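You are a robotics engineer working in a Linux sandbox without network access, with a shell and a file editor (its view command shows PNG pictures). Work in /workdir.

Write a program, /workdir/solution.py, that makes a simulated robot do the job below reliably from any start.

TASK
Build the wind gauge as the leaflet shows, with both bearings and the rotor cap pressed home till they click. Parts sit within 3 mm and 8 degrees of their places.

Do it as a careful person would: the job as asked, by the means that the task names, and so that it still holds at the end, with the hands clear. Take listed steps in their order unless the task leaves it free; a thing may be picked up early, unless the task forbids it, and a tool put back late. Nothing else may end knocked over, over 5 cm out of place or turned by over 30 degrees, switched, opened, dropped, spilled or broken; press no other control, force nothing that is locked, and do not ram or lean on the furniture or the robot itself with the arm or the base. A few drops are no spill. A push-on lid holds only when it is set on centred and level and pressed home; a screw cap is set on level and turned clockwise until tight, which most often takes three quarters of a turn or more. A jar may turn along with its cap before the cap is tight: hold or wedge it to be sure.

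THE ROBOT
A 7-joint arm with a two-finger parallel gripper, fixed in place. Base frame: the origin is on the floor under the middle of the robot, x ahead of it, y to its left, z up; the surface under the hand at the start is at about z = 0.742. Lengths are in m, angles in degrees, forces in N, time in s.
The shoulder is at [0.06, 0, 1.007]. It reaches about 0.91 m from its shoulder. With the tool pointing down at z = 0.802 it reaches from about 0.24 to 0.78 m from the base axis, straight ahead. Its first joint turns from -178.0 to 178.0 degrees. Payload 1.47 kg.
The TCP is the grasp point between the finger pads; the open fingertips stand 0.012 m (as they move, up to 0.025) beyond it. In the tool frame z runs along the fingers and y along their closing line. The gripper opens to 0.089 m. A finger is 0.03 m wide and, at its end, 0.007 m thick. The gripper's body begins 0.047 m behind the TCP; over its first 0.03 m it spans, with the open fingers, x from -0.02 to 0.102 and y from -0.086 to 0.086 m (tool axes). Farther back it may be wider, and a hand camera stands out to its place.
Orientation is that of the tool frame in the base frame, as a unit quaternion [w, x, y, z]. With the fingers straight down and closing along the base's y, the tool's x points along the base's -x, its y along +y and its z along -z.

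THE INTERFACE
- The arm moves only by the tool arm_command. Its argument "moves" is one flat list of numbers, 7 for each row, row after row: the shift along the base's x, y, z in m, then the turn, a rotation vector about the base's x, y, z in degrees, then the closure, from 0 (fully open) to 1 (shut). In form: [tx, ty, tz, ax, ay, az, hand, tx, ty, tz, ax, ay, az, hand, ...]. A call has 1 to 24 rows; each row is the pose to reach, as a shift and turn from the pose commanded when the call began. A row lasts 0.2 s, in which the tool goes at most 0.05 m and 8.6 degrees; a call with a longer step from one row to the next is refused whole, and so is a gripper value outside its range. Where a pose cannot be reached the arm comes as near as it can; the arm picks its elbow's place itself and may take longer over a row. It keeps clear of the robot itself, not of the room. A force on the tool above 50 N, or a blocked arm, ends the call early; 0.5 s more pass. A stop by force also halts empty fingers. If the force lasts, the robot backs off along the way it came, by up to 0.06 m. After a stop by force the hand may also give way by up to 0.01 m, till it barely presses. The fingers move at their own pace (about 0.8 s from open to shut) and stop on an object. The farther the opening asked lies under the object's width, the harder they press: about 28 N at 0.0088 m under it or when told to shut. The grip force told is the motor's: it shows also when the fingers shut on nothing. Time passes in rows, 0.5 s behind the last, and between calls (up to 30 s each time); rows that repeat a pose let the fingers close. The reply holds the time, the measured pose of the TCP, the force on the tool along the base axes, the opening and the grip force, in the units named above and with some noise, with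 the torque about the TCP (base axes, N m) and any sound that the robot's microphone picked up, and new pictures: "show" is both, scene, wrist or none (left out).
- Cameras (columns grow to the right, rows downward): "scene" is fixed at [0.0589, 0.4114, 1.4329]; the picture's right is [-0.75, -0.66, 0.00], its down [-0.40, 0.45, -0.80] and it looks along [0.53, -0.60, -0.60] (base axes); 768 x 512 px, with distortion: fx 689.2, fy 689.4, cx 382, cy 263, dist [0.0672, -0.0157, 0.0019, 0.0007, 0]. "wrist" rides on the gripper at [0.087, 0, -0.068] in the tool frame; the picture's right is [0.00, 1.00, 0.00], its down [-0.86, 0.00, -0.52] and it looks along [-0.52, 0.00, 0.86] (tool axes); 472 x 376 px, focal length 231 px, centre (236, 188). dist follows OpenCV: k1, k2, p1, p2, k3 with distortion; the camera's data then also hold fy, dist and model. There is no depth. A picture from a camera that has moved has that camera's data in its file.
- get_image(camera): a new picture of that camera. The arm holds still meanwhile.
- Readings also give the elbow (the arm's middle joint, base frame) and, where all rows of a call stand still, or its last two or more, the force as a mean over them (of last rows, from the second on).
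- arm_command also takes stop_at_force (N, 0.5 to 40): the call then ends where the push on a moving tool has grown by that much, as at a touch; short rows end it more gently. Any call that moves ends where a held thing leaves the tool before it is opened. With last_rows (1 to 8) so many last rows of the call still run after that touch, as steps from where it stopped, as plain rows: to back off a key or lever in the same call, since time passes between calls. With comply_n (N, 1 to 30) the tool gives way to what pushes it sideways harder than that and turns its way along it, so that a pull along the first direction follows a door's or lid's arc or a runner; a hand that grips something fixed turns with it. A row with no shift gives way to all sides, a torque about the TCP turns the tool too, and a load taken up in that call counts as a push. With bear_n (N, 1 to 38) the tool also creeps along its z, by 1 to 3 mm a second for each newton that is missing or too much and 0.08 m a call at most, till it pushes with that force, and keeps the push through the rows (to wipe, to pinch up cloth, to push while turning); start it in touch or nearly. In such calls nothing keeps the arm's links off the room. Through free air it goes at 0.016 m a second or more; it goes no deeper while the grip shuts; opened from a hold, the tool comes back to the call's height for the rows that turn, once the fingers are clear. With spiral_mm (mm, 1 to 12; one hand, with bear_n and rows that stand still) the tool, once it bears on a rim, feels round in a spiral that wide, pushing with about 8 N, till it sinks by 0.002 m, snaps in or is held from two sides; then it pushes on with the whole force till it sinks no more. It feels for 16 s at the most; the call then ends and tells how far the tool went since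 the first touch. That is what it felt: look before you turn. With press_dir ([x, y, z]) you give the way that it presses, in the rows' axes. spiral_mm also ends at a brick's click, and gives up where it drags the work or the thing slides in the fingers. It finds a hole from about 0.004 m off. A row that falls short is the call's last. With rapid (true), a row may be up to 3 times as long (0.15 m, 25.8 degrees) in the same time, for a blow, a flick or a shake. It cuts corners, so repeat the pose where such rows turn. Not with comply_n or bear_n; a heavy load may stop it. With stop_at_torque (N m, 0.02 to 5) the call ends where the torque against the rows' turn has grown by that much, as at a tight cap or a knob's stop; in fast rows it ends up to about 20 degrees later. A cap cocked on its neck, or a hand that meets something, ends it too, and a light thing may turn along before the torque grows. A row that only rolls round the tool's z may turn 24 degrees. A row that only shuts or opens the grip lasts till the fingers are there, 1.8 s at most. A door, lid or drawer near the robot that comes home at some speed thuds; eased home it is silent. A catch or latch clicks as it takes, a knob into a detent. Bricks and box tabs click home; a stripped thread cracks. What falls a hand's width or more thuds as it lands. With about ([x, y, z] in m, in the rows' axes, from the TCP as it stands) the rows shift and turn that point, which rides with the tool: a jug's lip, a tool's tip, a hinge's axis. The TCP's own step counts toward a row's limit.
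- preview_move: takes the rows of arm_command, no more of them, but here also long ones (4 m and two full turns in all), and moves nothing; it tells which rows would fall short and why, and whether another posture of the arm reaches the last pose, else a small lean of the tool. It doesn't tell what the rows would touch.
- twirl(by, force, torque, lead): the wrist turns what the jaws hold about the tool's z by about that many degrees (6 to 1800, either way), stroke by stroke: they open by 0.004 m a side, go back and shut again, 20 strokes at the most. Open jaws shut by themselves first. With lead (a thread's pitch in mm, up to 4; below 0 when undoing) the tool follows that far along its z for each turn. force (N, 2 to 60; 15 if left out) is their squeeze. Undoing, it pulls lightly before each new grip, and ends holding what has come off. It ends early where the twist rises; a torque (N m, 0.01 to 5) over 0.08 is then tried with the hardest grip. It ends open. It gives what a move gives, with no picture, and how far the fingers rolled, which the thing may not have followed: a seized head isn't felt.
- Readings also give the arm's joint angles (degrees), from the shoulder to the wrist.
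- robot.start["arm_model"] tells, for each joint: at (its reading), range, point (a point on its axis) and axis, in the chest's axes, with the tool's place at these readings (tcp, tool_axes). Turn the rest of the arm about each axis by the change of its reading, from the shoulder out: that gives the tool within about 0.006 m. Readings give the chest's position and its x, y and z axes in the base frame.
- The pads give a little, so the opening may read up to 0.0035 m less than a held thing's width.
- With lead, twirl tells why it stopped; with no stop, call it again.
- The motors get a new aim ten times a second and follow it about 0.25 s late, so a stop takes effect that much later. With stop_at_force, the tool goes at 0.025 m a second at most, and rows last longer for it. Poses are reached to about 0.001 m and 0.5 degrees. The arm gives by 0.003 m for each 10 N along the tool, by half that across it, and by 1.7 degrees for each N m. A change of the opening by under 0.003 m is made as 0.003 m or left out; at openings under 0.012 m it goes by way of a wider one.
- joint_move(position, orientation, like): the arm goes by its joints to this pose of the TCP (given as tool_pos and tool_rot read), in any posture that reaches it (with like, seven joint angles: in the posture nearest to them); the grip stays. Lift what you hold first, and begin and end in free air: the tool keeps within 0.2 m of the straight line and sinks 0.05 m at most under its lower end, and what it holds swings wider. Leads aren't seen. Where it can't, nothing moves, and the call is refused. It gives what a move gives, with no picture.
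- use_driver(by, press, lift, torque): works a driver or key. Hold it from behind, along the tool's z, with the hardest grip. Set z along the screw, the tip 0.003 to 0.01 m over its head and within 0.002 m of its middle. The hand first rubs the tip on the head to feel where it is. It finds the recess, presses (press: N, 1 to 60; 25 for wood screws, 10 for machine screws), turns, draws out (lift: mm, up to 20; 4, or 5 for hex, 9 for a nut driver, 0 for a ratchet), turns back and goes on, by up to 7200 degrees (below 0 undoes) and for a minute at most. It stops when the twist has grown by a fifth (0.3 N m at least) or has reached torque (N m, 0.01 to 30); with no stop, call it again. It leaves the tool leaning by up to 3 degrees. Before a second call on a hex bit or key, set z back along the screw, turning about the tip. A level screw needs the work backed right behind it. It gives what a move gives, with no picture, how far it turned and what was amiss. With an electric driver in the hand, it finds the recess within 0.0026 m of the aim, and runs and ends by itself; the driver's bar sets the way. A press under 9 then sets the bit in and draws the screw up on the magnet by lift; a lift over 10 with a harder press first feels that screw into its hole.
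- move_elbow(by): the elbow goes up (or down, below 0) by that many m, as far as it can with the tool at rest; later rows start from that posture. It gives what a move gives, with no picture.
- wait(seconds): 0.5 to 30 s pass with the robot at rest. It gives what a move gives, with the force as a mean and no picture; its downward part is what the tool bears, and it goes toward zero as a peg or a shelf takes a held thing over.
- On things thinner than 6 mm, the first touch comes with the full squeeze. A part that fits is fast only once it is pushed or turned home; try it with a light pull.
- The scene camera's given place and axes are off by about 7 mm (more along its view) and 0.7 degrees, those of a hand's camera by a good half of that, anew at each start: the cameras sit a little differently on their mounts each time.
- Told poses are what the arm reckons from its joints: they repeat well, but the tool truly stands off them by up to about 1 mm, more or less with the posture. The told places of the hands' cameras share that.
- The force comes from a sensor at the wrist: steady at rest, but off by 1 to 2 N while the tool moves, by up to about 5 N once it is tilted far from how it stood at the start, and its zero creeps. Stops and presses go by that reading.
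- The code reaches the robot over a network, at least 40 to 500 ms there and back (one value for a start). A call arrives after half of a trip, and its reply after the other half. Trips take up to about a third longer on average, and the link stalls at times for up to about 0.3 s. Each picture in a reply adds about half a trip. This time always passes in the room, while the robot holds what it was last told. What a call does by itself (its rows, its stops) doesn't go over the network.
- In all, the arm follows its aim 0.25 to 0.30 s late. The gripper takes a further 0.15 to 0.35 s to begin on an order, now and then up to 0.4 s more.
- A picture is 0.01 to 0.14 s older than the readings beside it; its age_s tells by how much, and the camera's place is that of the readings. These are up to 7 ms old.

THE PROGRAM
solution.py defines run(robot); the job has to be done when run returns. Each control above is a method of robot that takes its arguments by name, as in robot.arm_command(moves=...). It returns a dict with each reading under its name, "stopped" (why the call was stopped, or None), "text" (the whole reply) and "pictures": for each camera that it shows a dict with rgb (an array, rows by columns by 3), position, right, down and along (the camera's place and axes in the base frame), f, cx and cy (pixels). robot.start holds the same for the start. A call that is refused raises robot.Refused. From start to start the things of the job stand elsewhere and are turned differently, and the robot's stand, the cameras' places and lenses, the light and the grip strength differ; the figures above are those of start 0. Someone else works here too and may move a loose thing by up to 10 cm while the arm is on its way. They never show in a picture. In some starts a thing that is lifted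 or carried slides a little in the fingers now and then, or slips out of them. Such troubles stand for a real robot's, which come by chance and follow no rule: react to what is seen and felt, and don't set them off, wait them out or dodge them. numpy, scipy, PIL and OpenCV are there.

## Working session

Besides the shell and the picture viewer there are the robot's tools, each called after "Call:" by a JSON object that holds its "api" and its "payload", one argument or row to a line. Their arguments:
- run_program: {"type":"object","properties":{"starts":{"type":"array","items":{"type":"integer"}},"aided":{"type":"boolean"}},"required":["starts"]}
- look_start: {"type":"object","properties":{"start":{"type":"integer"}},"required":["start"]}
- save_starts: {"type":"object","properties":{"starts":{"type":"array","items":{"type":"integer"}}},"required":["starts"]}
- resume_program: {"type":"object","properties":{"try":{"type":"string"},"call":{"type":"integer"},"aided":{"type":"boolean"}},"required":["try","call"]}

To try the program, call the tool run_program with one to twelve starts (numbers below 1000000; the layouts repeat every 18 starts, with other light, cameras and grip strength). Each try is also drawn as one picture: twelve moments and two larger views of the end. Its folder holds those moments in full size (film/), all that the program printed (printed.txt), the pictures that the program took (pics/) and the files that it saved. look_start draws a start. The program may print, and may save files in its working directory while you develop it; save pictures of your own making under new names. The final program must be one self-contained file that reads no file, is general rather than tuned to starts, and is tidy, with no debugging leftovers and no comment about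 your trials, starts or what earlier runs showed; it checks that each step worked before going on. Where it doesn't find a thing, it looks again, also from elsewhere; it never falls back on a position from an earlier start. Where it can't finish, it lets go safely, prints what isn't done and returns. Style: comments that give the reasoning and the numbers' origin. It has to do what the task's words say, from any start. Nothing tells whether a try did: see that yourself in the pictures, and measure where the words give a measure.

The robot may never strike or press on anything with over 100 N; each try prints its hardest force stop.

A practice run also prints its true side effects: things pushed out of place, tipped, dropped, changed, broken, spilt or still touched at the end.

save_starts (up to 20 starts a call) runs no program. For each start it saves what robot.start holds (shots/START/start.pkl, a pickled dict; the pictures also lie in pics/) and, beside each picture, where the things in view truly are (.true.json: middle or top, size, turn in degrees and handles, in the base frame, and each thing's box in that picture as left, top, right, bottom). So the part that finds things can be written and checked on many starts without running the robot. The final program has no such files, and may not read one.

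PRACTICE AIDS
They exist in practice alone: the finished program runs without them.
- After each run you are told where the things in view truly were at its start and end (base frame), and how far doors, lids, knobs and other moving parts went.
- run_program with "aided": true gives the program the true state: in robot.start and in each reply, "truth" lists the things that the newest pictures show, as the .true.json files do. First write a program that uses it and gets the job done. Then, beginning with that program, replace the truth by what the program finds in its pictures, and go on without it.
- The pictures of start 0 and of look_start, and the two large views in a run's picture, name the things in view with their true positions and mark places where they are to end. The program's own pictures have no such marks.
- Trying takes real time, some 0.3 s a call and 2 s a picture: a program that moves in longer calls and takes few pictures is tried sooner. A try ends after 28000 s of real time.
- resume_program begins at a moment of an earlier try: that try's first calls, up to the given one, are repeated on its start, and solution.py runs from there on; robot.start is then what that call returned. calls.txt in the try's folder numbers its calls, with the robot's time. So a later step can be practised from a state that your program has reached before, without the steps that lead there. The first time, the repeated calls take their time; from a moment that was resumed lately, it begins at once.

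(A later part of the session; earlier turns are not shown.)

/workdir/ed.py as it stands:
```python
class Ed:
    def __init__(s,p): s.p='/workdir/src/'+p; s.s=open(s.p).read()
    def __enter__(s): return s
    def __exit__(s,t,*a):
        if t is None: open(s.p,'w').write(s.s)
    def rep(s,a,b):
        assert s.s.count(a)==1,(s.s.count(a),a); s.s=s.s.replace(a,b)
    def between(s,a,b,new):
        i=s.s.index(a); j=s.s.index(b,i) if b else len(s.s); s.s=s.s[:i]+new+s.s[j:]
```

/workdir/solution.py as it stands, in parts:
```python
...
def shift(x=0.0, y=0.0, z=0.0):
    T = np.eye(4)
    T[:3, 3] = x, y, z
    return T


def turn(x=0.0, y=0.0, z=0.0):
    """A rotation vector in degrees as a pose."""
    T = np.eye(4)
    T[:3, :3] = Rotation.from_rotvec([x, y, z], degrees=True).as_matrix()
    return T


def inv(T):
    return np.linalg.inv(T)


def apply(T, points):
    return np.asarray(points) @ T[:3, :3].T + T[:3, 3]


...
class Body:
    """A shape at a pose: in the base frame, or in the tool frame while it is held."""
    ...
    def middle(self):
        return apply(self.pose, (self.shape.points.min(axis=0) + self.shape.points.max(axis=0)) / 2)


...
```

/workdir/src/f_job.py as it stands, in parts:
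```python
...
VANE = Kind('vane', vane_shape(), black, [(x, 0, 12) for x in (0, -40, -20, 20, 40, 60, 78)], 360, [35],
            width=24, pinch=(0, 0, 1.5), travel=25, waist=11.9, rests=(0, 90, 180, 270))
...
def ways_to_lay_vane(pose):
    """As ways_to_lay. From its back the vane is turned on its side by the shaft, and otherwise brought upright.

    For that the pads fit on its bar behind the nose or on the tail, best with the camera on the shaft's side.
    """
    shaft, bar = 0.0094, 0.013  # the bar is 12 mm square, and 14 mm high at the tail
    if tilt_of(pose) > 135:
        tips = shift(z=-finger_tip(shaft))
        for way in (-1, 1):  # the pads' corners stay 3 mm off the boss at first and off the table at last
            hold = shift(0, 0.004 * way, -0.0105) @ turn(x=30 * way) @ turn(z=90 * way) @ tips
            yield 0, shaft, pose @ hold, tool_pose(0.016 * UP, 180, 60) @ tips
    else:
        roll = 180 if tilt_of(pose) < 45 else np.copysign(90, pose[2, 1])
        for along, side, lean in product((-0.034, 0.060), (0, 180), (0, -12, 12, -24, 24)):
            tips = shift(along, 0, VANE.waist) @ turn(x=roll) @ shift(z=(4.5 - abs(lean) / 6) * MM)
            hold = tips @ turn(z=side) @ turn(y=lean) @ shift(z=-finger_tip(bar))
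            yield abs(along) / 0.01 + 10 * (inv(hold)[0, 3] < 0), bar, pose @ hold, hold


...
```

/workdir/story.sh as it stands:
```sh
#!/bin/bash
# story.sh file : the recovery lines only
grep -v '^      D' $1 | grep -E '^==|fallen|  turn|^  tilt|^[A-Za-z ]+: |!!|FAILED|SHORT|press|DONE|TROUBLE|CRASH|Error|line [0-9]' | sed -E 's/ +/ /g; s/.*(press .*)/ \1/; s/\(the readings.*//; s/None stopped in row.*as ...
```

```bash
cd /workdir && sed -n 500,682p src/f_job.py; cat drop4.py; cat mk.py
```

```text
            self.pick(step)
        else:
            self.close_on(kind, level(part.pose), kind.width)

    def track(self, kind, view):
        """Measure anew how the part sits in the fingers, out of which it may have slid by several mm.

        One camera cannot tell a shift along its line of sight, so the place across the fingers is kept.
        The fin is seen edge-on and shows no slide at all; its depth is felt when it goes in.
        """
        pitch = {FIN: 0.2, SCOOP: 0.4}.get(kind, 1.5)
        doubt = kind.without_spin((0.1, 0.5, 0.1 if kind is FIN else 2, 0.5, pitch, 4 if kind is HUB else 1))
        starts = [shift(z=slide * MM) @ self.held.pose @ turn(z=spin)
                  for slide in ((0,) if kind is FIN else (0, 2, 4, 6, -2))
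                  for spin in {HUB: (0, -6, 6), VANE: (0, -3, 3)}.get(kind, (0,))]
        fit_best(self.held, starts, doubt, [view], self.mount, self.built.values())
        inhand(self, kind, self.held, view, 'over')  # DBG

    # ---- setting it in

    def line_up(self, step):
        """Hover over the seat, measuring part and seat in the same pictures; False if the seat has gone."""
        views = []
        stops = [(0.02, 0), (0.006, 0)]
        if step.kind in (VANE, FIN):  # these hide what they go into, so the first look is from beside and behind it
            stops.insert(0, (0.02, 0.04))
        for gap, aside in stops:
            goal, axis = self.seated(step, self.held.pose)
            away = -aside * (self.built['stand'].pose[:3, 1] + ahead_of(goal))
            self.go_over(shift(*axis * (step.kind.travel + gap) + away) @ goal)
            views.append(self.arm.look())
            if not self.refit_gauge(views, step.parent, [self.held]):
                return False
            self.track(step.kind, views[-1])
        return True

    def insert(self, kind, goal, axis):
        """Feel the part into its seat; True if it went all the way."""
        arm = self.arm
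        start = shift(*axis * (kind.travel + (4 if kind is FIN else 2) * MM)) @ goal
        arm.travel(start)
        arm.trim(start)
        arm.rest(4)
        free = arm.force
        out = ''  # DBG
        stuck, deepest = 0, np.inf
        for _ in range(60):
            force = arm.force - free
            push = force @ axis
            side = force - push * axis
            miss = (arm.tool - goal)[:3, 3]
            left = miss @ axis
            out += f' {np.round(miss / MM, 1)}F{force.round(1)}' if np.linalg.norm(force) > 1.2 else ' .'  # DBG
            if push > 3 and left < 1.5 * MM:
                print('  in', out)  # DBG
                return True
            stuck += push > 2.5
            if left < deepest - 0.3 * MM:
                stuck, deepest = 0, left
            if stuck > 4 or left < -8 * MM:
                break
            give = unit(side) * min(0.35 * MM * max(np.linalg.norm(side) - 0.4, 0), 0.7 * MM)
            entered = kind.travel - left > 3 * MM
            down = np.clip(left, 1.2 * MM, 4 * MM) if entered and push < 1 else 1.2 * MM
            arm.nudge(give - axis * (down if push < 3 else 0))
        print('  FAILED' if left > min(kind.travel / 2, 5 * MM) else '  SHORT', out)  # DBG
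        return push > 2.5 and left < min(kind.travel / 2, 5 * MM)  # a part that slid in the fingers arrives early

    def place(self, step):
        arm, kind = self.arm, step.kind
        arm.travel(shift(z=0.04) @ arm.aim, step=0.006)
        # The chamfers catch 1.2 mm. What the pictures leave most in doubt is the place along the line of sight.
        pecks = (0, 0), (0, 0), (0, 0), (-1.3, 0), (1.3, 0), (0, 1.3), (0, -1.3), (-2.6, 0), (2.6, 0)
        for count, (ahead, across) in enumerate(pecks):
            if count == 2:  # two misses: the seat may not be where it is thought to be
                self.find_gauge_again()
            if not self.line_up(step):
                self.find_gauge_again()
                continue
            goal, axis = self.seated(step, self.held.pose)
            offset = (ahead * ahead_of(goal) + across * np.cross(ahead_of(goal), UP)) * MM
            if self.insert(kind, shift(*offset) @ goal, axis):
                self.release(kind)
                return
        raise Trouble(f'the {step.name} does not go in')

    def release(self, kind):
        arm = self.arm
        arm.nudge(1.5 * MM * UP)  # takes off the push
        arm.grip(arm.width + 0.012)
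        arm.travel(arm.aim @ shift(z=-0.06 if kind is FIN else -0.03), step=0.01)

    def set_down(self, kind, pose):
        goal = pose @ inv(self.held.pose)
        self.go_over(shift(z=0.04) @ goal)
        self.insert(kind, goal, UP)
        self.release(kind)

    def let_go(self, kind):
        """Put a part that is still held back where it came from, and take the open hand up."""
        arm = self.arm
        try:
            if arm.holding is not None:
                self.set_down(kind, self.taken_from)
        except Trouble as trouble:
            print(f'Putting the {kind.name} back: {trouble}.')
        if arm.closure == 1:
            arm.grip(arm.width + 0.012)
        self.rise(self.safe_height())
        arm.grip(FULL_WIDTH)

    def sits(self, step, views):
        """Whether the views show the step's part in its seat; if so it is noted as built."""
        kind, seat = step.kind, self.built[step.parent].pose @ step.seat
        self.built.pop(step.name, None)
        part, doubt = Body(kind.shape, seat), kind.without_spin((2, 2, 1, 3, 3, 5))
        spins = range(-30, 31, 3) if kind in (HUB, VANE) else (0,)  # these turn freely in their bearings
        fit_best(part, [seat @ turn(z=spin) for spin in spins], doubt, views, self.mount, self.built.values())
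        fit([(part, doubt)], views, self.mount, self.built.values())
        off = inv(seat) @ part.pose
        score = likeness(kind, part, views, self.mount, self.built.values())
        print('  result', show(off), round(score, 2), end=''); truth(self.arm, step.kind.name, part.pose)  # DBG
        if score > SHOWN and np.linalg.norm(off[:3, 3]) < 3 * MM and tilt_of(off) < (12 if kind is SCOOP else 8):
            self.built[step.name] = part
        return step.name in self.built

    def inspect(self, step):
        self.arm.grip(FULL_WIDTH)
        for _ in range(2):
            part = Body(step.kind.shape, self.built[step.parent].pose @ step.seat)
            views = self.look_closely(part.middle())
            if self.refit_gauge(views, step.parent, [part]):
                break
            self.find_gauge_again()
        return self.sits(step, views)

    def press(self, step):
        """Push a bearing or the cap home with the shut fingertips; True once it has clicked."""
        arm, part = self.arm, self.built[step.name]

        def over(gap):
            top = apply(part.pose, step.kind.top * UP)
            return tool_pose(top + (finger_tip(0) + gap) * UP, bearing_of(top))

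        arm.grip(0)
        self.go_over(over(0.03))
        if not self.refit_gauge([arm.look()], 'stand'):
            self.find_gauge_again()
            self.go_over(over(0.03))
        start = over(2 * MM)
        inward, across = unit((SHOULDER - start[:3, 3]) * [1, 1, 0]), self.built['stand'].pose[:3, 1]
        arm.travel(start, step=0.01)
        arm.rest(3)
        free = arm.force
        arm.nudge(-3 * MM * UP)
        for _ in range(12):
            force = arm.force - free
            if 'snap' in ' '.join(arm.sounds) or force[2] > 40 or np.linalg.norm((start - arm.tool)[:3, 3]) > 8 * MM:
                break
            # The loaded arm creeps outward, which is made up for. Along the gauge the fingers do not give way:
            # the housings overhang the plate, and their friction keeps the stand from tipping.
            arm.nudge(0.15 * MM * (force @ across) * across + (3 if force[2] < 30 else 1.5) * MM * (0.2 * inward - UP))
        print('  press', force.round(0), arm.sounds, ((arm.tool - start)[:3, 3] / MM).round(1))  # DBG
        arm.travel(start, step=0.005)
        arm.travel(shift(z=0.03) @ start)
        return 'snap' in ' '.join(arm.sounds)

    # ---- a part that has fallen

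    def locate_fallen(self, kind, views, wanted, hints=()):
        """As locate, but for a part that may lie at any tilt, and on the gauge as well as beside it."""
        gauge = cKDTree(self.gauge_points())
        tilts = [turn(x=angle) for angle in (0, 25, 52, 90, 135, 155, 180) if angle <= 90 or kind is not BEARING]
        # Table or tray, the stand's plate, arm and housings, a bearing, the rotor.
        floors = self.table + MM * np.array([2, 13, 62, 90, 101, 125])
        if kind is VANE:  # too long to stay on the gauge; on its shaft or its back it tips toward either end
            tilts = [turn(x=roll) for roll in kind.rests] + [turn(y=pitch) for pitch in (-16, 16, 167, 193)]
            floors = floors[:1] + 3 * MM
        rests = [shift(z=floor - lowest(kind.shape, tilt)) @ tilt
                 for tilt in tilts for floor in floors[floors < self.gauge_top()]]

        def possible(places):
            borne = (places[:, 2] < self.table + 0.05) | (gauge.query(places, distance_upper_bound=0.03)[0] < 0.03)

_line=Builder.line_up; DROPPED=set()
def line(self,step):
    if step.kind is VANE and step.name not in DROPPED:
        DROPPED.add(step.name); arm=self.arm
        rng=np.random.default_rng(int(arm.reply['clock']*10))
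        goal,axis=self.seated(step,self.held.pose)
        goal=shift(*-0.04*(self.built['stand'].pose[:3,1]+ahead_of(goal)))@goal
        h=self.safe_height()+0.03; self.rise(h)
        a,c=split_pose(arm.aim),split_pose(within_reach(at_height(goal,h),MOST_STRETCH))
        p=join_pose(a+(c-a)*min(rng.uniform(0.0,1.3),1))
        arm.travel(within_reach(p@turn(x=rng.choice([0,-8,8]))))
        arm.grip(0.05); arm.rest(5); arm.grip(0)
        raise Trouble('SIMULATED DROP')
    return _line(self,step)
Builder.line_up=line
STEPS[:]=[STEPS[1],STEPS[7],STEPS[8]]
def build(self):
    self.find_stand()
    for step in STEPS:
        print('==',step.name,self.arm.reply['clock']); self.do(step); self.done.append(step)
Builder.build=build
import re,sys,glob
mode=sys.argv[1]
s=''.join(open(f).read() for f in sorted(glob.glob('/workdir/src/[a-f]_*.py')))
if mode=='final':
    s='\n'.join(l for l in s.split('\n') if not l.endswith('# DBG'))
    s=re.sub(r'\n{4,}','\n\n\n',s).rstrip()+'\n'
else:
    s+=open('/workdir/src/x_dbg.py').read()
    for extra in sys.argv[2:]: s+=open('/workdir/'+extra).read()
compile(s,'solution.py','exec')
open('/workdir/solution.py','w').write(s)
```

```bash
cd /workdir && cat src/e_arm.py; ls; ls runs 2>/dev/null | tail
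```

```text
# ---------------------------------------------------------------- moving the arm

FULL_WIDTH = 0.0888


class Trouble(Exception):
    """A step did not go as planned."""


class Hopeless(Exception):
    """Trying the step again would not help."""


def tool_pose(position, side, lean=0.0):
    """Fingers down with the camera toward the azimuth side; lean swings the fingertips that way."""
    return shift(*position) @ turn(z=side) @ turn(y=-lean) @ turn(x=180)


def bearing_of(position):
    return np.degrees(np.arctan2(position[1] - SHOULDER[1], position[0] - SHOULDER[0]))


def stretch(tool):
    """The distance from shoulder to wrist that a tool pose needs; the arm model allows 0.648 m.

    The wrist lies 0.247 m behind the TCP and 0.076 m off the tool's axis, on whichever side is nearest.
    """
    axis = tool[:3, 2]
    reach = tool[:3, 3] - 0.247 * axis - SHOULDER
    return np.hypot(reach @ axis, np.linalg.norm(reach - axis * (reach @ axis)) - 0.076)


def split_pose(tool):
    """Position, lean (a rotation vector) and roll, for moves that never cross the last joint's stop.

    That stop is met with the camera turned toward the shoulder, so the roll is counted from the far side.
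    """
    axis = np.cross(-UP, tool[:3, 2])
    lean = unit(axis) * np.degrees(np.arctan2(np.linalg.norm(axis), -tool[2, 2]))
    outward = bearing_of(tool[:3, 3])
    side = outward + wrap(yaw_of(turn(*-lean) @ tool @ turn(x=180)) - outward)
    return np.r_[tool[:3, 3], lean[:2], side]


def join_pose(values):
    return shift(*values[:3]) @ turn(*values[3:5]) @ turn(z=values[5]) @ turn(x=180)


def lies_level(tool):
    return tilt_of(tool) < 100


class Arm:
    """Moves to absolute poses, and keeps track of the commanded pose that the rows count from."""

    def __init__(self, robot):
        self.robot = robot
        self.sounds = []
        self.holding = None    # the opening at which a part was gripped
        self.last_held = None  # where the hand was when it last had a part
        self.closure = 1 - min(robot.start['width'] / FULL_WIDTH, 1.0)
        self._read(robot.start)
        self.aim = self.tool.copy()
        self.lens = inv(self.tool) @ View(self.reply).camera

    def _read(self, reply):
        w, x, y, z = reply['tool_rot']
        self.tool = shift(*reply['tool_pos'])
        self.tool[:3, :3] = Rotation.from_quat([x, y, z, w]).as_matrix()
        self.width = reply['width']
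        self.force = np.array(reply.get('mean force', reply['ft_force']))
        self.reply = dict(reply, tool=self.tool)
        if reply.get('heard'):
            self.sounds.append(str(reply['heard']))

    def _call(self, control, **arguments):
        try:
            self._read(control(**arguments))
        except self.robot.Refused as refusal:
            raise Trouble(f'a move was refused ({refusal})') from refusal

    def send(self, poses, **options):
        """Run one row for each pose; True if a force or a lost part ended the call early."""
        rows = [[*(pose - self.aim)[:3, 3], *rotvec(pose @ inv(self.aim)), self.closure] for pose in poses]
        self._call(self.robot.arm_command, moves=[float(x) for row in rows for x in row], **options)
        stopped = bool(self.reply['stopped'])
        short = 'out of reach' in self.reply['text']
        self.aim = self.tool.copy() if stopped or short else poses[-1].copy()
        if self.holding is not None:
            self.last_held = apply(self.tool, [0, 0, 0.02])
            if self.width < self.holding - min(3 * MM, self.holding / 2):
                self.holding = None
                raise Trouble('the part slipped out of the fingers')
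        if stopped and 'blocked' in self.reply['stopped']:
            raise Trouble('the arm was blocked')
        if short and not stopped and np.linalg.norm((poses[-1] - self.tool)[:3, 3]) > 3 * MM:
            raise Trouble('a pose is out of reach')
        return stopped

    def move(self, goal, step=0.04, swing=8.0, **options):
        """Go straight to the goal in rows of at most step m and swing degrees; True if stopped on the way."""
        a, b = split_pose(self.aim), split_pose(goal)
        rows = int(max(np.linalg.norm((b - a)[:3]) / step, 1.05 * np.linalg.norm((b - a)[3:]) / swing)) + 1
        while True:
            poses = [join_pose(a + (b - a) * k / rows) for k in range(rows + 1)]
            if all(np.linalg.norm(rotvec(p @ inv(q))) < 8.5 for p, q in zip(poses, poses[1:])):
                break
            rows += 1
        return any(self.send(poses[k:k + 24], **options) for k in range(1, rows + 1, 24))

    def travel(self, goal, **options):
        """A move through what should be free air."""
        if self.move(goal, **options):
            raise Trouble('a move was stopped: ' + self.reply['stopped'])

    def rest(self, rows=2, **options):
        self.send([self.aim] * rows, **options)

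    def nudge(self, by):
        """A small shift that ends at rest, so that the force reading is a steady mean."""
        return self.send([shift(*by) @ self.aim] * 3)

    def trim(self, goal, tolerance=0.25 * MM, tries=5):
        """Bring the measured pose sideways onto the goal; the joints move in steps worth up to 0.8 mm."""
        for _ in range(tries):
            miss = (goal - self.tool)[:3, 3] * [1, 1, 0]
            if np.linalg.norm(miss) < tolerance:
                return
            self.send([shift(*0.7 * miss) @ self.aim])

    def grip(self, width):
        self.holding = None
        self.closure = float(np.clip(1 - width / FULL_WIDTH, 0, 1))
        self.rest(3)

    def look(self):
        self.rest(1, show='wrist')
        return View(self.reply)

    def twisted(self):
        """Whether the elbow has drifted far to one side or the forearm has rolled over; both lead to joint stops."""
        angles = self.reply['joint angles']
        return abs(angles[2]) > 38 or abs(angles[4]) > 100

    def swing_to(self, goal):
        """Go by the joints to the goal, with the elbow up and the last joint in the middle of its range."""
        x, y, z, w = Rotation.from_matrix(goal[:3, :3]).as_quat()
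        like = [float(bearing_of(goal[:3, 3])), 0, 0, 100, 0, 70, 0]
        self._call(self.robot.joint_move, position=goal[:3, 3].tolist(), orientation=[w, x, y, z], like=like)
        self.aim = self.tool.copy()


aided.py
crop.py
dev.py
dims.pkl
dims.py
dims2.py
drop1.py
drop2.py
drop3.py
drop4.py
e1.py
ed.py
exp1.py
final_v1.py
final_v2.py
kin.py
lib0.py
lib1.py
mk.py
mont.py
o1.txt
o2.txt
pics
reach.py
runs
shots
slides.py
solution.py
spin1.py
src
src_old1
src_old2
src_old3
src_old4
src_old5
src_old6
start0
story.sh
summ.sh
t.py
t1.py
t2.py
t3.py
trk.py
v
034_start248
034_start249
034_start250
035_start251
035_start252
035_start253
036_start253
037_start251
037_start252
037_start253
```

```bash
cd /workdir && cat > /tmp/e.py <<'EOF'
from ed import Ed
with Ed('f_job.py') as e:
    e.rep("""            yield abs(along) / 0.01 + 10 * (inv(hold)[0, 3] < 0), bar, pose @ hold, hold
""","""            if hold[2, 1] < 0.5:  # the last joint's stop lets the level hand have its camera only on the right
                yield abs(along) / 0.01 + 10 * (inv(hold)[0, 3] < 0), bar, pose @ hold, hold
""")
EOF
PYTHONPATH=. python3 /tmp/e.py && python3 mk.py debug drop4.py && python3 - <<'EOF'
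import numpy as np
import solution as S
for roll in (90,-90):
    pose=S.shift(0.5,0,0.75)@S.turn(x=roll)
    for poor,w,g,h in S.ways_to_lay_vane(pose):
        print(roll,round(poor,1),(S.apply(S.inv(g),S.Body(S.VANE.shape,pose).middle())*1000).round())
EOF
```

```text
90 13.4 [-50.  16.  20.]
90 13.4 [-50.  16.  33.]
90 13.4 [-49.  16.  12.]
90 13.4 [-46.  16.  45.]
90 13.4 [-46.  16.   4.]
90 6.0 [44. 16. 20.]
90 6.0 [42. 16. 13.]
90 6.0 [43. 16. 32.]
90 6.0 [40. 16.  7.]
90 6.0 [40. 16. 42.]
-90 3.4 [50. 16. 20.]
-90 3.4 [49. 16. 12.]
-90 3.4 [50. 16. 33.]
-90 3.4 [46. 16.  4.]
-90 3.4 [46. 16. 45.]
-90 16.0 [-44.  16.  20.]
-90 16.0 [-43.  16.  32.]
-90 16.0 [-42.  16.  13.]
-90 16.0 [-40.  16.  42.]
-90 16.0 [-40.  16.   7.]
```

Call:
{"api": "run_program", "payload": {
  "starts": [251,254,255,256],
  "aided": true
}}

```text
start 251: the program ran to its end; ended at 665 s after 285 calls; force stops 0; side effects: none; picture: runs/038_start251/film.png
truly, at the start (base frame, m): wind gauge arm middle [0.656, -0.187, 0.788], turned -104.0 degrees; rotor hub middle [0.768, 0.167, 0.781], turned -104.0 degrees; wind scoop middle [0.778, 0.071, 0.767], turned -104.0 degrees; wind scoop middle [0.706, 0.089, 0.767], turned -104.0 degrees; wind scoop middle [0.633, 0.106, 0.767], turned -104.0 degrees; wind vane middle [0.618, -0.497, 0.774], turned -98.0 degrees; tail fin middle [0.547, -0.469, 0.781], turned -99.0 degrees; sealed bearing middle [0.48, -0.439, 0.753], turned -99.0 degrees; sealed bearing middle [0.469, -0.513, 0.753], turned -99.0 degrees; rotor cap middle [0.671, 0.191, 0.754], turned -104.0 degrees; vane parts tray middle [0.549, -0.49, 0.759], turned -99.0 degrees
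truly, at the end (base frame, m): wind gauge arm middle [0.656, -0.187, 0.788], turned -104.0 degrees; rotor hub middle [0.768, 0.167, 0.781], turned -104.0 degrees; wind scoop middle [0.778, 0.071, 0.767], turned -104.0 degrees; wind scoop middle [0.706, 0.089, 0.767], turned -104.0 degrees; wind scoop middle [0.633, 0.106, 0.767], turned -104.0 degrees; wind vane middle [0.629, -0.296, 0.841], turned -103.0 degrees; tail fin middle [0.613, -0.364, 0.884], turned -103.0 degrees; sealed bearing middle [0.63, -0.293, 0.836], turned -95.0 degrees; sealed bearing middle [0.469, -0.513, 0.753], turned -99.0 degrees; rotor cap middle [0.671, 0.191, 0.754], turned -104.0 degrees
                                                                                                                                                                                                                                                                                                                                                                                                                                                                                                                                                                                                                                                                                                                                                                                                                                                                                                                                                                                                                                                                                                                                                                                                                                                                                                                                                                                                                                                                                                                                                                                                                                                                                                                                                                                     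                                                                                                                                                                                                                                                                                                                                                                                                                                                                                                                                                                                                                                                                                                                                                                                                             .

start 254: the program ran to its end; ended at 771 s after 306 calls; force stops 0; side effects: none; picture: runs/038_start254/film.png
truly, at the start (base frame, m): wind gauge arm middle [0.648, -0.085, 0.787], turned -92.0 degrees; rotor hub middle [0.685, 0.284, 0.78], turned -92.0 degrees; wind scoop middle [0.715, 0.192, 0.766], turned -92.0 degrees; wind scoop middle [0.64, 0.195, 0.766], turned -92.0 degrees; wind scoop middle [0.565, 0.197, 0.766], turned -92.0 degrees; wind vane middle [0.683, -0.423, 0.773], turned -98.0 degrees; tail fin middle [0.611, -0.396, 0.78], turned -98.0 degrees; sealed bearing middle [0.544, -0.367, 0.752], turned -98.0 degrees; sealed bearing middle [0.534, -0.442, 0.752], turned -98.0 degrees; rotor cap middle [0.585, 0.287, 0.753], turned -92.0 degrees
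truly, at the end (base frame, m): wind gauge arm middle [0.648, -0.085, 0.787], turned -92.0 degrees; rotor hub middle [0.685, 0.284, 0.78], turned -92.0 degrees; wind scoop middle [0.715, 0.192, 0.766], turned -92.0 degrees; wind scoop middle [0.64, 0.195, 0.766], turned -92.0 degrees; wind scoop middle [0.565, 0.197, 0.766], turned -92.0 degrees; wind vane middle [0.643, -0.198, 0.84], turned -93.0 degrees; tail fin middle [0.615, -0.396, 0.78], turned -98.0 degrees; sealed bearing middle [0.544, -0.367, 0.752], turned -98.0 degrees; sealed bearing middle [0.644, -0.195, 0.835], turned -73.0 degrees; rotor cap middle [0.585, 0.287, 0.753], turned -92.0 degrees
                                                                                                                                                                                                                                                                                                                                                                                                                                                                                                                                                                                                                                                                                                                                                                                                                                                                                                                                                                                                                                                                                                                                                                                                                                                                                                                                                                                                                                                                                                                                                                                                                                                                                                                                                                                                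                                                                                                                                                                                                                                                                                                                                                                                                                                                                                                                                                                                                                                                                                                                                                                                                  .

start 255: the program ran to its end; ended at 301 s after 147 calls; force stops 0; side effects: none; picture: runs/038_start255/film.png
truly, at the start (base frame, m): wind gauge arm middle [0.656, -0.17, 0.783], turned -92.0 degrees; rotor hub middle [0.691, 0.199, 0.777], turned -92.0 degrees; wind scoop middle [0.721, 0.107, 0.762], turned -92.0 degrees; wind scoop middle [0.646, 0.109, 0.762], turned -92.0 degrees; wind scoop middle [0.571, 0.111, 0.762], turned -92.0 degrees; wind vane middle [0.681, -0.471, 0.769], turned -96.0 degrees; tail fin middle [0.608, -0.446, 0.777], turned -96.0 degrees; sealed bearing middle [0.541, -0.418, 0.748], turned -96.0 degrees; sealed bearing middle [0.533, -0.493, 0.748], turned -96.0 degrees; rotor cap middle [0.591, 0.202, 0.749], turned -92.0 degrees
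truly, at the end (base frame, m): wind gauge arm middle [0.656, -0.17, 0.783], turned -92.0 degrees; rotor hub middle [0.691, 0.199, 0.777], turned -92.0 degrees; wind scoop middle [0.721, 0.107, 0.762], turned -92.0 degrees; wind scoop middle [0.646, 0.109, 0.762], turned -92.0 degrees; wind scoop middle [0.571, 0.111, 0.762], turned -92.0 degrees; wind vane middle [0.624, -0.261, 0.755], turned -107.0 degrees; tail fin middle [0.608, -0.446, 0.777], turned -96.0 degrees; sealed bearing middle [0.541, -0.418, 0.748], turned -96.0 degrees; sealed bearing middle [0.652, -0.28, 0.831], turned -90.0 degrees; rotor cap middle [0.591, 0.202, 0.749], turned -92.0 degrees
                                                                                                                                                                                                                                                                                                                                                                                                                                                                                                                                                                                                                                                                                                                                                                                                                                                                                                                                                                                                                                                                                                                                                                                                                                                                                                                                                                                                                                                                                                                                                                                                                                                                                                                                                                                             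                                                                                                                                                                                                                                                                                                                                                                                                                                                                                                                                                                                                                                                                                                                                                                                                     .

start 256: the program ran to its end; ended at 558 s after 272 calls; force stops 0; side effects: none; picture: runs/038_start256/film.png
truly, at the start (base frame, m): wind gauge arm middle [0.682, -0.003, 0.791], turned -88.0 degrees; rotor hub middle [0.695, 0.368, 0.784], turned -88.0 degrees; wind scoop middle [0.73, 0.278, 0.77], turned -88.0 degrees; wind scoop middle [0.655, 0.276, 0.77], turned -88.0 degrees; wind scoop middle [0.58, 0.273, 0.77], turned -88.0 degrees; wind vane middle [0.725, -0.288, 0.777], turned -91.0 degrees; tail fin middle [0.651, -0.27, 0.784], turned -91.0 degrees; sealed bearing middle [0.581, -0.248, 0.756], turned -91.0 degrees; sealed bearing middle [0.58, -0.323, 0.756], turned -91.0 degrees; rotor cap middle [0.595, 0.365, 0.757], turned -88.0 degrees
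truly, at the end (base frame, m): wind gauge arm middle [0.682, -0.003, 0.791], turned -88.0 degrees; rotor hub middle [0.695, 0.368, 0.784], turned -88.0 degrees; wind scoop middle [0.73, 0.278, 0.77], turned -88.0 degrees; wind scoop middle [0.655, 0.276, 0.77], turned -88.0 degrees; wind scoop middle [0.58, 0.273, 0.77], turned -88.0 degrees; wind vane middle [0.685, -0.116, 0.844], turned -90.0 degrees; tail fin middle [0.686, -0.187, 0.885], turned -90.0 degrees; sealed bearing middle [0.581, -0.248, 0.756], turned -91.0 degrees; sealed bearing middle [0.685, -0.113, 0.839], turned -69.0 degrees; rotor cap middle [0.595, 0.365, 0.757], turned -88.0 degrees
                                                                                                                                                                                                                                                                                                                                                                                                                                                                                                                                                                                                                                                                                                                                                                                                                                                                                                                                                                                                                                                                                                                                                                                                                                                                                                                                                                                                                                                                                                                                                                                                                                                                                                                                                                                                 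                                                                                                                                                                                                                                                                                                                                                                                                                                                                                                                                                                                                                                                                                                                                                                                                 .
```

```bash
cd /workdir && for s in 254 255; do echo "#### $s"; ./story.sh runs/038_start$s/printed.txt 200 | tail -50; done
```

```text
#### 254
== vane bearing 74.5| press [-1. 1. 18.] ['snap'] [-0.5 -0. -3.2]
== vane 174.3|vane: SIMULATED DROP.| stand 0.61 3 [ 0.2 -0.2] f0.67, 0.33 T tilt 92 err [-0.3 0.5 -0.6] -4.4| tilt 91 [0.254 0.003 0.014]| turn 62 13 [ 1. 4. -188.] [-50. 16. 20.] 0| turn weight 0.66
== fin 619.1|Not done: fin.|DONE 770.8|
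#### 255
== vane bearing 66.9| press [-0. 0. 28.] ['snap'] [-0.8 0.3 -3.4]
== vane 159.8|vane: SIMULATED DROP.| stand 0.76 4 [-0.1 -0.2] f0.6, 0.41 T tilt 92 err [-0.3 1.2 -1.3] 3.3| tilt 89 [ 0.104 -0.034 0.015]|Stopped: the fingers cannot get at the vane.|Not done: vane, fin.|DONE 300.7|
```

```bash
cd /workdir && sed -n '/== fin/,$p' runs/038_start254/printed.txt | cut -c1-260 | head -60
```

```text
== fin 619.1
  places [0.79, 0.29, 0.22, 0.21]
  found [0.45, 0.26, 0.25, 0.19, 0.12]  places [0.54, 0.32, 0.25, 0.21]
  found [0.47, 0.21, 0.18, 0.16, 0.12]  places [0.51, 0.38, 0.38, 0.26]
  found [0.44, 0.23, 0.2, 0.14, 0.12]  found [0.11, 0.09, 0.07, 0.06, 0.05]  found [0.28, 0.28, 0.23, 0.22, 0.22]  places [0.65, 0.29, 0.24, 0.24]
  found [0.42, 0.25, 0.18, 0.15, 0.12]Stopped: no upright fin was found.
Not done: fin.
DONE 770.8
.
.
.
                                                                                                                                                                                                                                                                    
```

View /workdir/runs/038_start254/film.png

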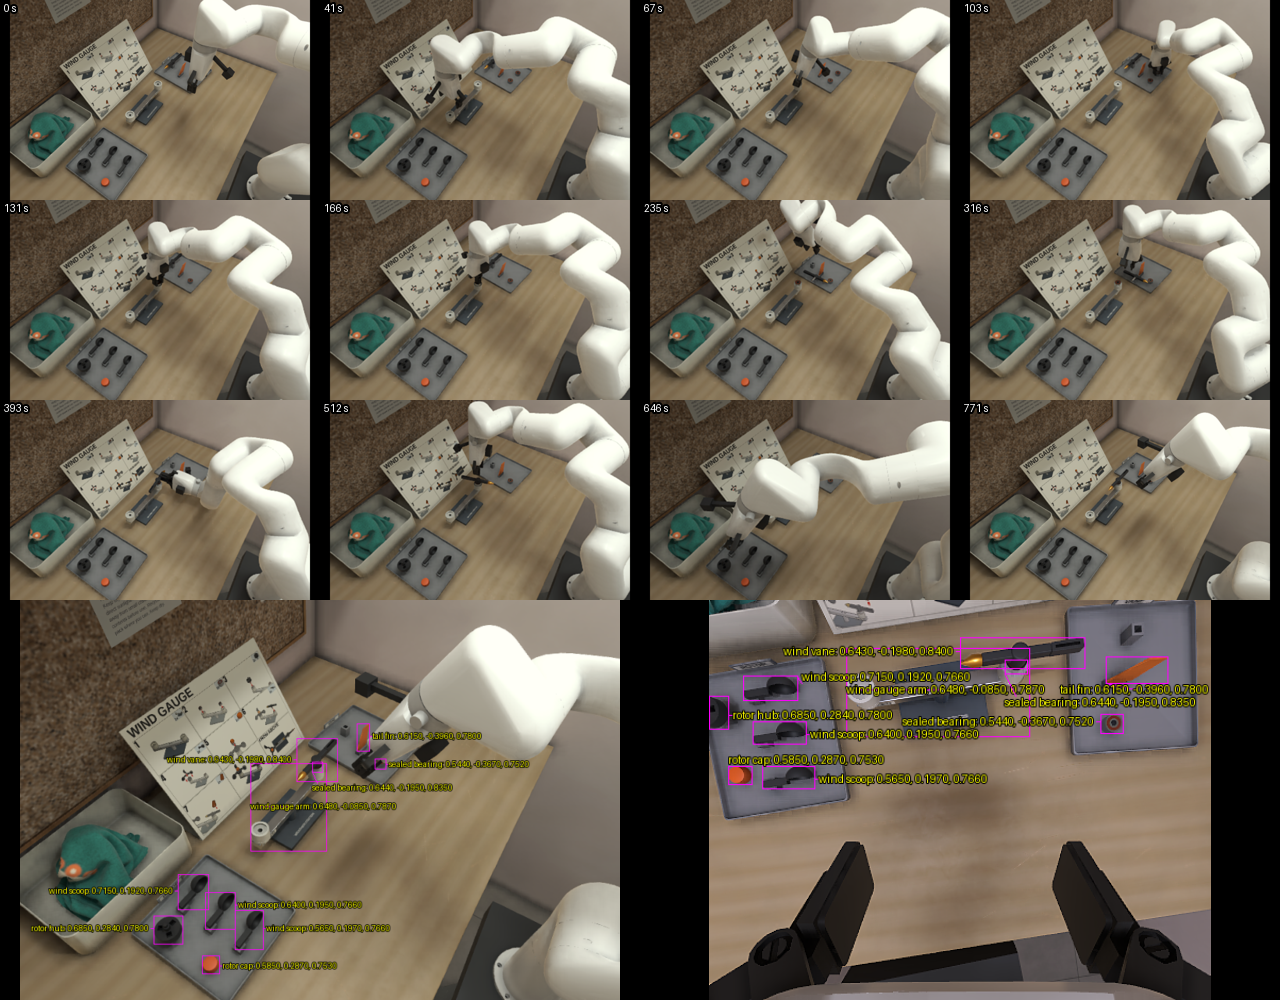

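```bash
cd /workdir && cat src/d_find.py; sed -n 1,80p trk.py; cat dev.py | head -80
```

```text
# ---------------------------------------------------------------- finding things

DIRECTIONS = 8  # edge directions told apart while searching


def edge_pixels(view):
    """Where the picture has edges, and the direction of the slope there (radians)."""
    smooth = cv2.GaussianBlur(view.rgb, (0, 0), 0.7)
    dx, dy = cv2.Sobel(smooth, cv2.CV_32F, 1, 0), cv2.Sobel(smooth, cv2.CV_32F, 0, 1)
    channel = np.argmax(dx ** 2 + dy ** 2, axis=2)[..., None]
    dx, dy = (np.take_along_axis(d, channel, 2)[..., 0] for d in (dx, dy))
    weakest = 8 * view.faint  # Sobel gives eight times the slope
    edges = cv2.Canny(dx.astype(np.int16), dy.astype(np.int16), weakest, 2 * weakest, L2gradient=True)
    return edges > 0, np.arctan2(dy, dx)


def edge_nearness(view, blur):
    """For each direction, a map of how near an edge of that direction is, less what clutter gives anyway."""
    edges, slope = edge_pixels(view)
    maps = []
    for k in range(DIRECTIONS):
        alike = np.abs(wrap(slope - k * np.pi / DIRECTIONS, np.pi)) < np.pi / DIRECTIONS
        distance = cv2.distanceTransform((~(edges & alike)).astype(np.uint8), cv2.DIST_L2, 3)
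        near = np.exp(-0.5 * (np.minimum(distance, 20) / blur) ** 2)
        maps.append(np.pad((near - 0.7 * cv2.blur(near, (31, 31)))[1:-1, 1:-1], 1))
    return np.array(maps)


# Tones: maps that are above zero wherever a thing of that colour could be, and higher where it is likelier.
# Light, colour cast and table differ too much for more than such loose bounds.

def black(view):
    smooth = cv2.blur(view.rgb, (2, 2)) + 5
    grey = smooth.max(axis=2)
    around = cv2.morphologyEx(grey, cv2.MORPH_CLOSE, np.ones((55, 55), np.uint8))
    return np.log(0.8 * cv2.blur(around, (41, 41)) / grey) - np.ptp(smooth, axis=2) / 100


def orange(view):
    r, g, b = np.moveaxis(view.rgb + 10, -1, 0)
    return np.minimum(np.log(r / g) - 0.12, np.log(r / b) - 0.3)


def pale(view):
    return (view.rgb.min(axis=2) - 20) / (view.rgb.max(axis=2) + 1) - 0.35


def steel(view):
    """Steel mirrors whatever is around it."""
    return np.ones(view.rgb.shape[:2])


def in_sight(points, camera, scene):
    """Which points none of the scene's bodies hides from the camera."""
    seen = np.ones(len(points), bool)
    for body in scene:
        seen &= ~body.shape.hides(apply(inv(body.pose), points), apply(inv(body.pose), camera[:3, 3]), -0.5 * MM)
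    return seen


def silhouette(shape, pose, view, mount):
    picture = np.zeros(view.rgb.shape[:2], np.uint8)
    for _, corners in shape.solids:
        ahead = apply(inv(view.camera @ mount) @ pose, corners)
        if ahead[:, 2].min() > 0.01:
            cv2.fillConvexPoly(picture, cv2.convexHull(np.rint(view.pixels(ahead)).astype(np.int32)), 1)
    return picture


def contrast(kind, body, views, mount, scene):
    """From 0 to 1, how far a black or orange thing's tone stands out from what lies around it."""
    ranks = []
    for view in views:
        tone, own = kind.tone(view), silhouette(body.shape, body.pose, view, mount)
        free = cv2.dilate(silhouette(view.hand, view.tool, view, mount), np.ones((7, 7))) == 0
        rim = np.sort(tone[free & (cv2.dilate(own, np.ones((11, 11))) > cv2.dilate(own, np.ones((5, 5))))])
        if len(rim) > 20 and in_sight([body.middle()], view.camera, scene).all():
            ranks.extend(np.searchsorted(rim, tone[free & (own > 0)] - 0.1) / len(rim))
    return float(np.clip((np.mean(ranks) - 0.2) / 0.6, 0, 1)) if ranks else 0.5


def seal_contrast(body, views, mount):
    """From 0 to 1, how much redder a bearing's seal is than the steel rings on both sides of it."""
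    spokes = np.array([turn(z=angle)[:3, 0] for angle in range(0, 360, 15)])
    excess = [0.0]
    for view in views:
        to_camera = inv(view.camera @ mount) @ body.pose
        face = 0.014 * UP * (inv(to_camera)[2, 3] > 0)
        rings = np.array([view.pixels(apply(to_camera, face + radius * MM * spokes)) for radius in (10.1, 6.3, 13.7)])
        if view.inside(rings, 1).all():
            r, g, _ = np.moveaxis(view.colours(rings) + 10, -1, 0)
            seal, inner, outer = np.log(r / g)
            excess.append(np.median(seal - np.maximum(inner, outer)))
    return float(np.clip(0.3 + max(excess) / 0.06, 0, 1))


def likeness(kind, body, views, mount, scene=()):
    """From 0 to 1, how well the views bear out that such a thing lies there, by edges and colour."""
    score = support(body, views, mount, scene)
    if kind.tone is steel:
        return score * seal_contrast(body, views, mount)
    return score if kind.tone is pale else score * contrast(kind, body, views, mount, scene)


def search(kind, rests, view, mount, wanted, stride=2, count=8):
    """The likeliest poses of a thing that lies as in one of rests, but turned and at any of the wanted places."""
    camera, nearness, mask = view.camera @ mount, edge_nearness(view, 0.8 * stride), kind.tone(view) > 0
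    eye, last, anchor = camera[:3, 3], np.array(mask.shape[::-1]) - 1, kind.spots[0]
    pixels = np.argwhere((mask > silhouette(view.hand, view.tool, view, mount))[::stride, ::stride])[:, ::-1] * stride
    rays = np.c_[(pixels - view.centre) / view.f, np.ones(len(pixels))] @ camera[:3, :3].T
    tiles = (pixels // (32 * stride)) @ [1, 100]  # within a tile of the picture, the same edges are in sight
    radius = np.linalg.norm(kind.shape.points - anchor, axis=1).max()

    def lookup(points, pose, group):
        ahead = apply(inv(camera), group)[:, None] + (points - anchor) @ pose[:3, :3].T @ camera[:3, :3]
        return np.moveaxis(np.clip(np.rint(view.pixels(ahead)), 0, last).astype(int), -1, 0)

    def best_in(group, pose):
        columns, rows = lookup(kind.spots, pose, group)
        group = group[mask[rows, columns].mean(axis=1) > 0.7]
        if len(group) == 0:
            return 0, pose
        body = Body(kind.shape, shift(*group[len(group) // 2] - apply(pose, anchor)) @ pose)
        _, points, _, normals = visible_edges(body, view, mount)
        if len(points) < 30:
            return 0, pose
        directions = np.rint(np.arctan2(*normals.T[::-1]) * DIRECTIONS / np.pi).astype(int) % DIRECTIONS
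        for number in (24, 120):  # a few points sort out most places
            some = np.linspace(0, len(points) - 1, number).astype(int)
            columns, rows = lookup(points[some], pose, group)
            scores = nearness[directions[some], rows, columns].mean(axis=1)
            group = group[np.argsort(-scores)[:60]]
        return scores.max(), shift(*group[0] - apply(pose, anchor)) @ pose

    found = []
    for rest in rests:
        places = eye + rays * (apply(rest, anchor)[2] - eye[2]) / np.minimum(rays[:, 2:], -0.01)
        keep = wanted(places)
        period = kind.period if abs(rest[2, 2]) > 0.99 else 360
        yaws = np.arange(0, max(period, 1), np.degrees(7 * MM / radius))  # no edge is missed by more than 3.5 mm
        for tile in np.unique(tiles[keep]):
            group = places[keep & (tiles == tile)]
            found += [best_in(group, turn(z=yaw) @ rest) for yaw in yaws]
    best = []
    for score, pose in sorted(found, key=lambda pair: -pair[0]):
        if score < 0.25 or len(best) == count:
            break
        near = [other for other in best if np.linalg.norm(apply(pose, anchor) - apply(other, anchor)) < 0.02]
        if len(near) < 4:  # a few variants of each find, for the fit to choose from
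            best.append(pose)
    return best


def overlap(a, b):
    """Whether two finds claim the same room, so that only one of them can be real."""
    cores = np.vstack([(corners + corners.mean(axis=0)) / 2 for _, corners in b.shape.solids])
    return np.linalg.norm(a.middle() - b.middle()) < 0.025 or a.shape.distance(apply(inv(a.pose) @ b.pose, cores)) < 0


def locate(kind, rests, views, mount, wanted, scene=(), doubt=(3, 3, 0.5, 0.5, 0.5, 6), hints=()):
    """All things of that kind that the views may show, as pairs of likeness and body, the best first."""
    found = []
    for poses in (hints, *(search(kind, rests, view, mount, wanted, count=28) for view in views)):
        for pose in poses:
            body = Body(kind.shape, pose)
            fit([(body, kind.without_spin(doubt))], views, mount, scene)
            found.append((likeness(kind, body, views, mount, scene), body))
    best = []
    for score, body in sorted(found, key=lambda pair: -pair[0]):
        if not any(overlap(other, body) for _, other in best):
            best.append((score, body))
    return best




def clutter(part, views, mount):
    """A measure of what lies where the fingers would go: the share of edges there, for fingers along a frame's y."""
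    footprint = np.array([(x, y, 0) for x in range(-18, 19, 2) for y in range(-60, 61, 2) if abs(y) > 22]) * MM
    weights = np.where(np.abs(footprint[:, 1]) < 0.034, 3, 1)  # the fingertips go lowest
    maps = []
    for view in views:
        edges = cv2.blur(edge_pixels(view)[0].astype(np.float32), (3, 3))
        edges[cv2.dilate(silhouette(part.shape, part.pose, view, mount), np.ones((7, 7))) > 0] = 0
        maps.append(edges)

    def share(frame, width=0.030):
        points = footprint + np.sign(footprint) * [0, width / 2 - 0.015, 0]
        pixels = [view.pixels(apply(inv(view.camera @ mount) @ frame, points)) for view in views]
        return np.mean([np.average(map_coordinates(edges, at.T[::-1], order=1), weights=weights)
                        for edges, at in zip(maps, pixels)])
    return share
exec(open('dev.py').read()); exec(open('src/e_arm.py').read()); exec(open('src/f_job.py').read())
np.set_printoptions(suppress=True,linewidth=200,legacy='1.25')
MID=dict(bearing=[0,0,.007],hub=[0,0,-.0125],scoop=[.036,.0075,.005],cap=[0,0,.008],vane=[.0025,0,-.0036],fin=[.01,0,.023],arm=[0,0,.046])
K={k.name:k for k in (BEARING,HUB,SCOOP,CAP,VANE,FIN)}
def ref(kind,part,v,m):
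    holder=Body(Shape().box(-25,25,25,-60,{'hub':-17}.get(kind.name,-1.5)),v.tool@part.pose)
    fit([(part,(1,1,0.1,0.5,0.5,1 if kind.period else 0))],[v],m,[holder] if kind.period else [],reaches=(3,2,2,1.5))
def track(kind,part,v,m):
    res=[]
    pitch=0.7 if kind in (SCOOP,FIN) else 2
    for dz in (0,2,4,6):
        for yaw in ((0,-6,6) if kind is HUB else (0,)):
            t=Body(part.shape,shift(z=dz*MM)@part.pose@turn(z=yaw),True)
            fit([(t,(0.1,0.5,2,0.5,pitch,4 if kind is HUB else 1 if kind.period else 0))],[v],m,reaches=(3,3,2,2,1.5,1.5))
            res.append((support(t,[v],m),t))
    sc=[round(s,2) for s,_ in res]
    part.pose=max(res,key=lambda r:r[0]-0.01*np.linalg.norm(r[1].middle()-part.middle())/MM)[1].pose
    return sc
if __name__=='__main__':
  for d in sorted(glob.glob(f'runs/{sys.argv[1]}')):
    vs,m=loadrun(d); print(d)
    for v in vs:
        l=v.log
        if 'kind' not in l or (len(sys.argv)>2 and l['kind'] not in sys.argv[2:]): continue
        kind=K[l['kind']]
        if l['what']=='grip':
            part=Body(kind.shape,l['held'].copy(),True); ref(kind,part,v,m); p0=Body(kind.shape,part.pose.copy(),True); sc=[round(support(part,[v],m),2)]; cnt=0
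            print(f'{v.n:4d}',l['kind'],((part.middle()-Body(kind.shape,l['held']).middle())*1000).round(1),end=' ')
        else: sc=track(kind,part,v,m); cnt+=1
        ts=[t for t in l['truth'] if t['name'].endswith(l['kind'])]
        c=apply(v.tool@part.pose,MID[kind.name]); t=min(ts,key=lambda t:np.linalg.norm(c-t['centre']))
        if cnt==0: print('err',((c-t['centre'])*1000).round(1),sc,end=' | ')
        if cnt==3: print(((part.middle()-p0.middle())*1000).round(1),rotvec(part.pose@inv(p0.pose)).round(1),max(sc),'err',((c-t['centre'])*1000).round(1),'tilt',t['tilt'],round(tilt_of(v.tool@part.pose),1),'yaw',round(wrap(yaw_of(v.tool@part.pose)-t['yaw'],kind.period or .01),1))
import json,glob,os,pickle,sys
for _f in ('a_geom','b_shapes','c_vision','d_find'):
    if os.path.exists(f'/workdir/src/{_f}.py'): exec(open(f'/workdir/src/{_f}.py').read())
np.set_printoptions(precision=4,suppress=True,linewidth=170)
CAM_T=shift(0.0859,-0.0018,-0.0669); CAM_T[:3,:3]=np.array([[0,1,0],[-0.8557,0,-0.5175],[-0.5175,0,0.8557]]).T
def loadview(run,i,width=0.0888):
    p=json.load(open(f'{run}/pics/{i:03d}_wrist.json')); p['rgb']=cv2.imread(f'{run}/pics/{i:03d}_wrist.png')[...,::-1].copy()
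    v=View({'pictures':{'wrist':p},'tool':None,'width':width}); v.tool=v.camera@inv(CAM_T); v.n=i
    return v
def overlay(view,bodies,mount,sc=3,crop=None,g=0.6,half=None):
    im=(255*(view.rgb[...,::-1]/255.)**g).astype(np.uint8)
    im=cv2.resize(im,None,fx=sc,fy=sc,interpolation=cv2.INTER_CUBIC)
    for b in bodies:
        _,_,px,_=visible_edges(b,view,mount,bodies)
        for p in (px+0.5)*sc-0.5: cv2.circle(im,(int(round(p[0])),int(round(p[1]))),1 if sc>=3 else 0,(0,255,0),-1)
    if crop is not None:
        c=view.pixels(apply(inv(view.camera@mount),crop))
        h=half or 60; c=np.clip(c,h,np.array([472,376])-h).astype(int)
        im=im[int((c[1]-h)*sc):int((c[1]-h)*sc)+int(2*h*sc),int((c[0]-h)*sc):int((c[0]-h)*sc)+int(2*h*sc)].copy()
    cv2.putText(im,str(getattr(view,'n','')),(5,20),0,0.6,(0,255,255),2)
    return im
def sheet(ims,cols,f='v/a.png'):
    ims=list(ims)
    while len(ims)%cols: ims.append(ims[0]*0)
    cv2.imwrite(f,np.vstack([np.hstack(ims[i:i+cols]) for i in range(0,len(ims),cols)]))
def small(x): return shift(*x[:3])@turn(*np.degrees(x[3:]))
def show(T): return f'{np.round(T[:3,3]*1000,2)} {np.round(rotvec(T),2)}'
def loadrun(run):
    """Views of a try that saved log.pkl: list of View with .log, and the mount."""
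    L,m=pickle.load(open(f'{run}/log.pkl','rb'))[:2]
    fs=sorted(glob.glob(f'{run}/pics/*_wrist.json'),key=lambda f:int(os.path.basename(f).split('_')[0]))[1:]
    vs=[]
    for l,f in zip(L,fs):
        n=int(os.path.basename(f).split('_')[0])
        p=json.load(open(f)); p['rgb']=cv2.imread(f[:-4]+'png')[...,::-1].copy()
        v=View({'pictures':{'wrist':p},'tool':l['tool'],'width':l['width']}); v.n=n; v.log=l
        assert np.linalg.norm(v.camera[:3,3]-l['cam'])<1e-3,(f,l['tag'])
        vs.append(v)
    return vs,m
def plain(v,sc=1,g=0.8,rot=True):
    im=(255*(v.rgb[...,::-1]/255.)**g).astype(np.uint8)
    if rot: im=im[::-1,::-1]
    im=cv2.resize(im,None,fx=sc,fy=sc,interpolation=cv2.INTER_CUBIC)
    cv2.putText(im,str(v.n),(5,20),0,0.6,(0,255,255),2); return im
```

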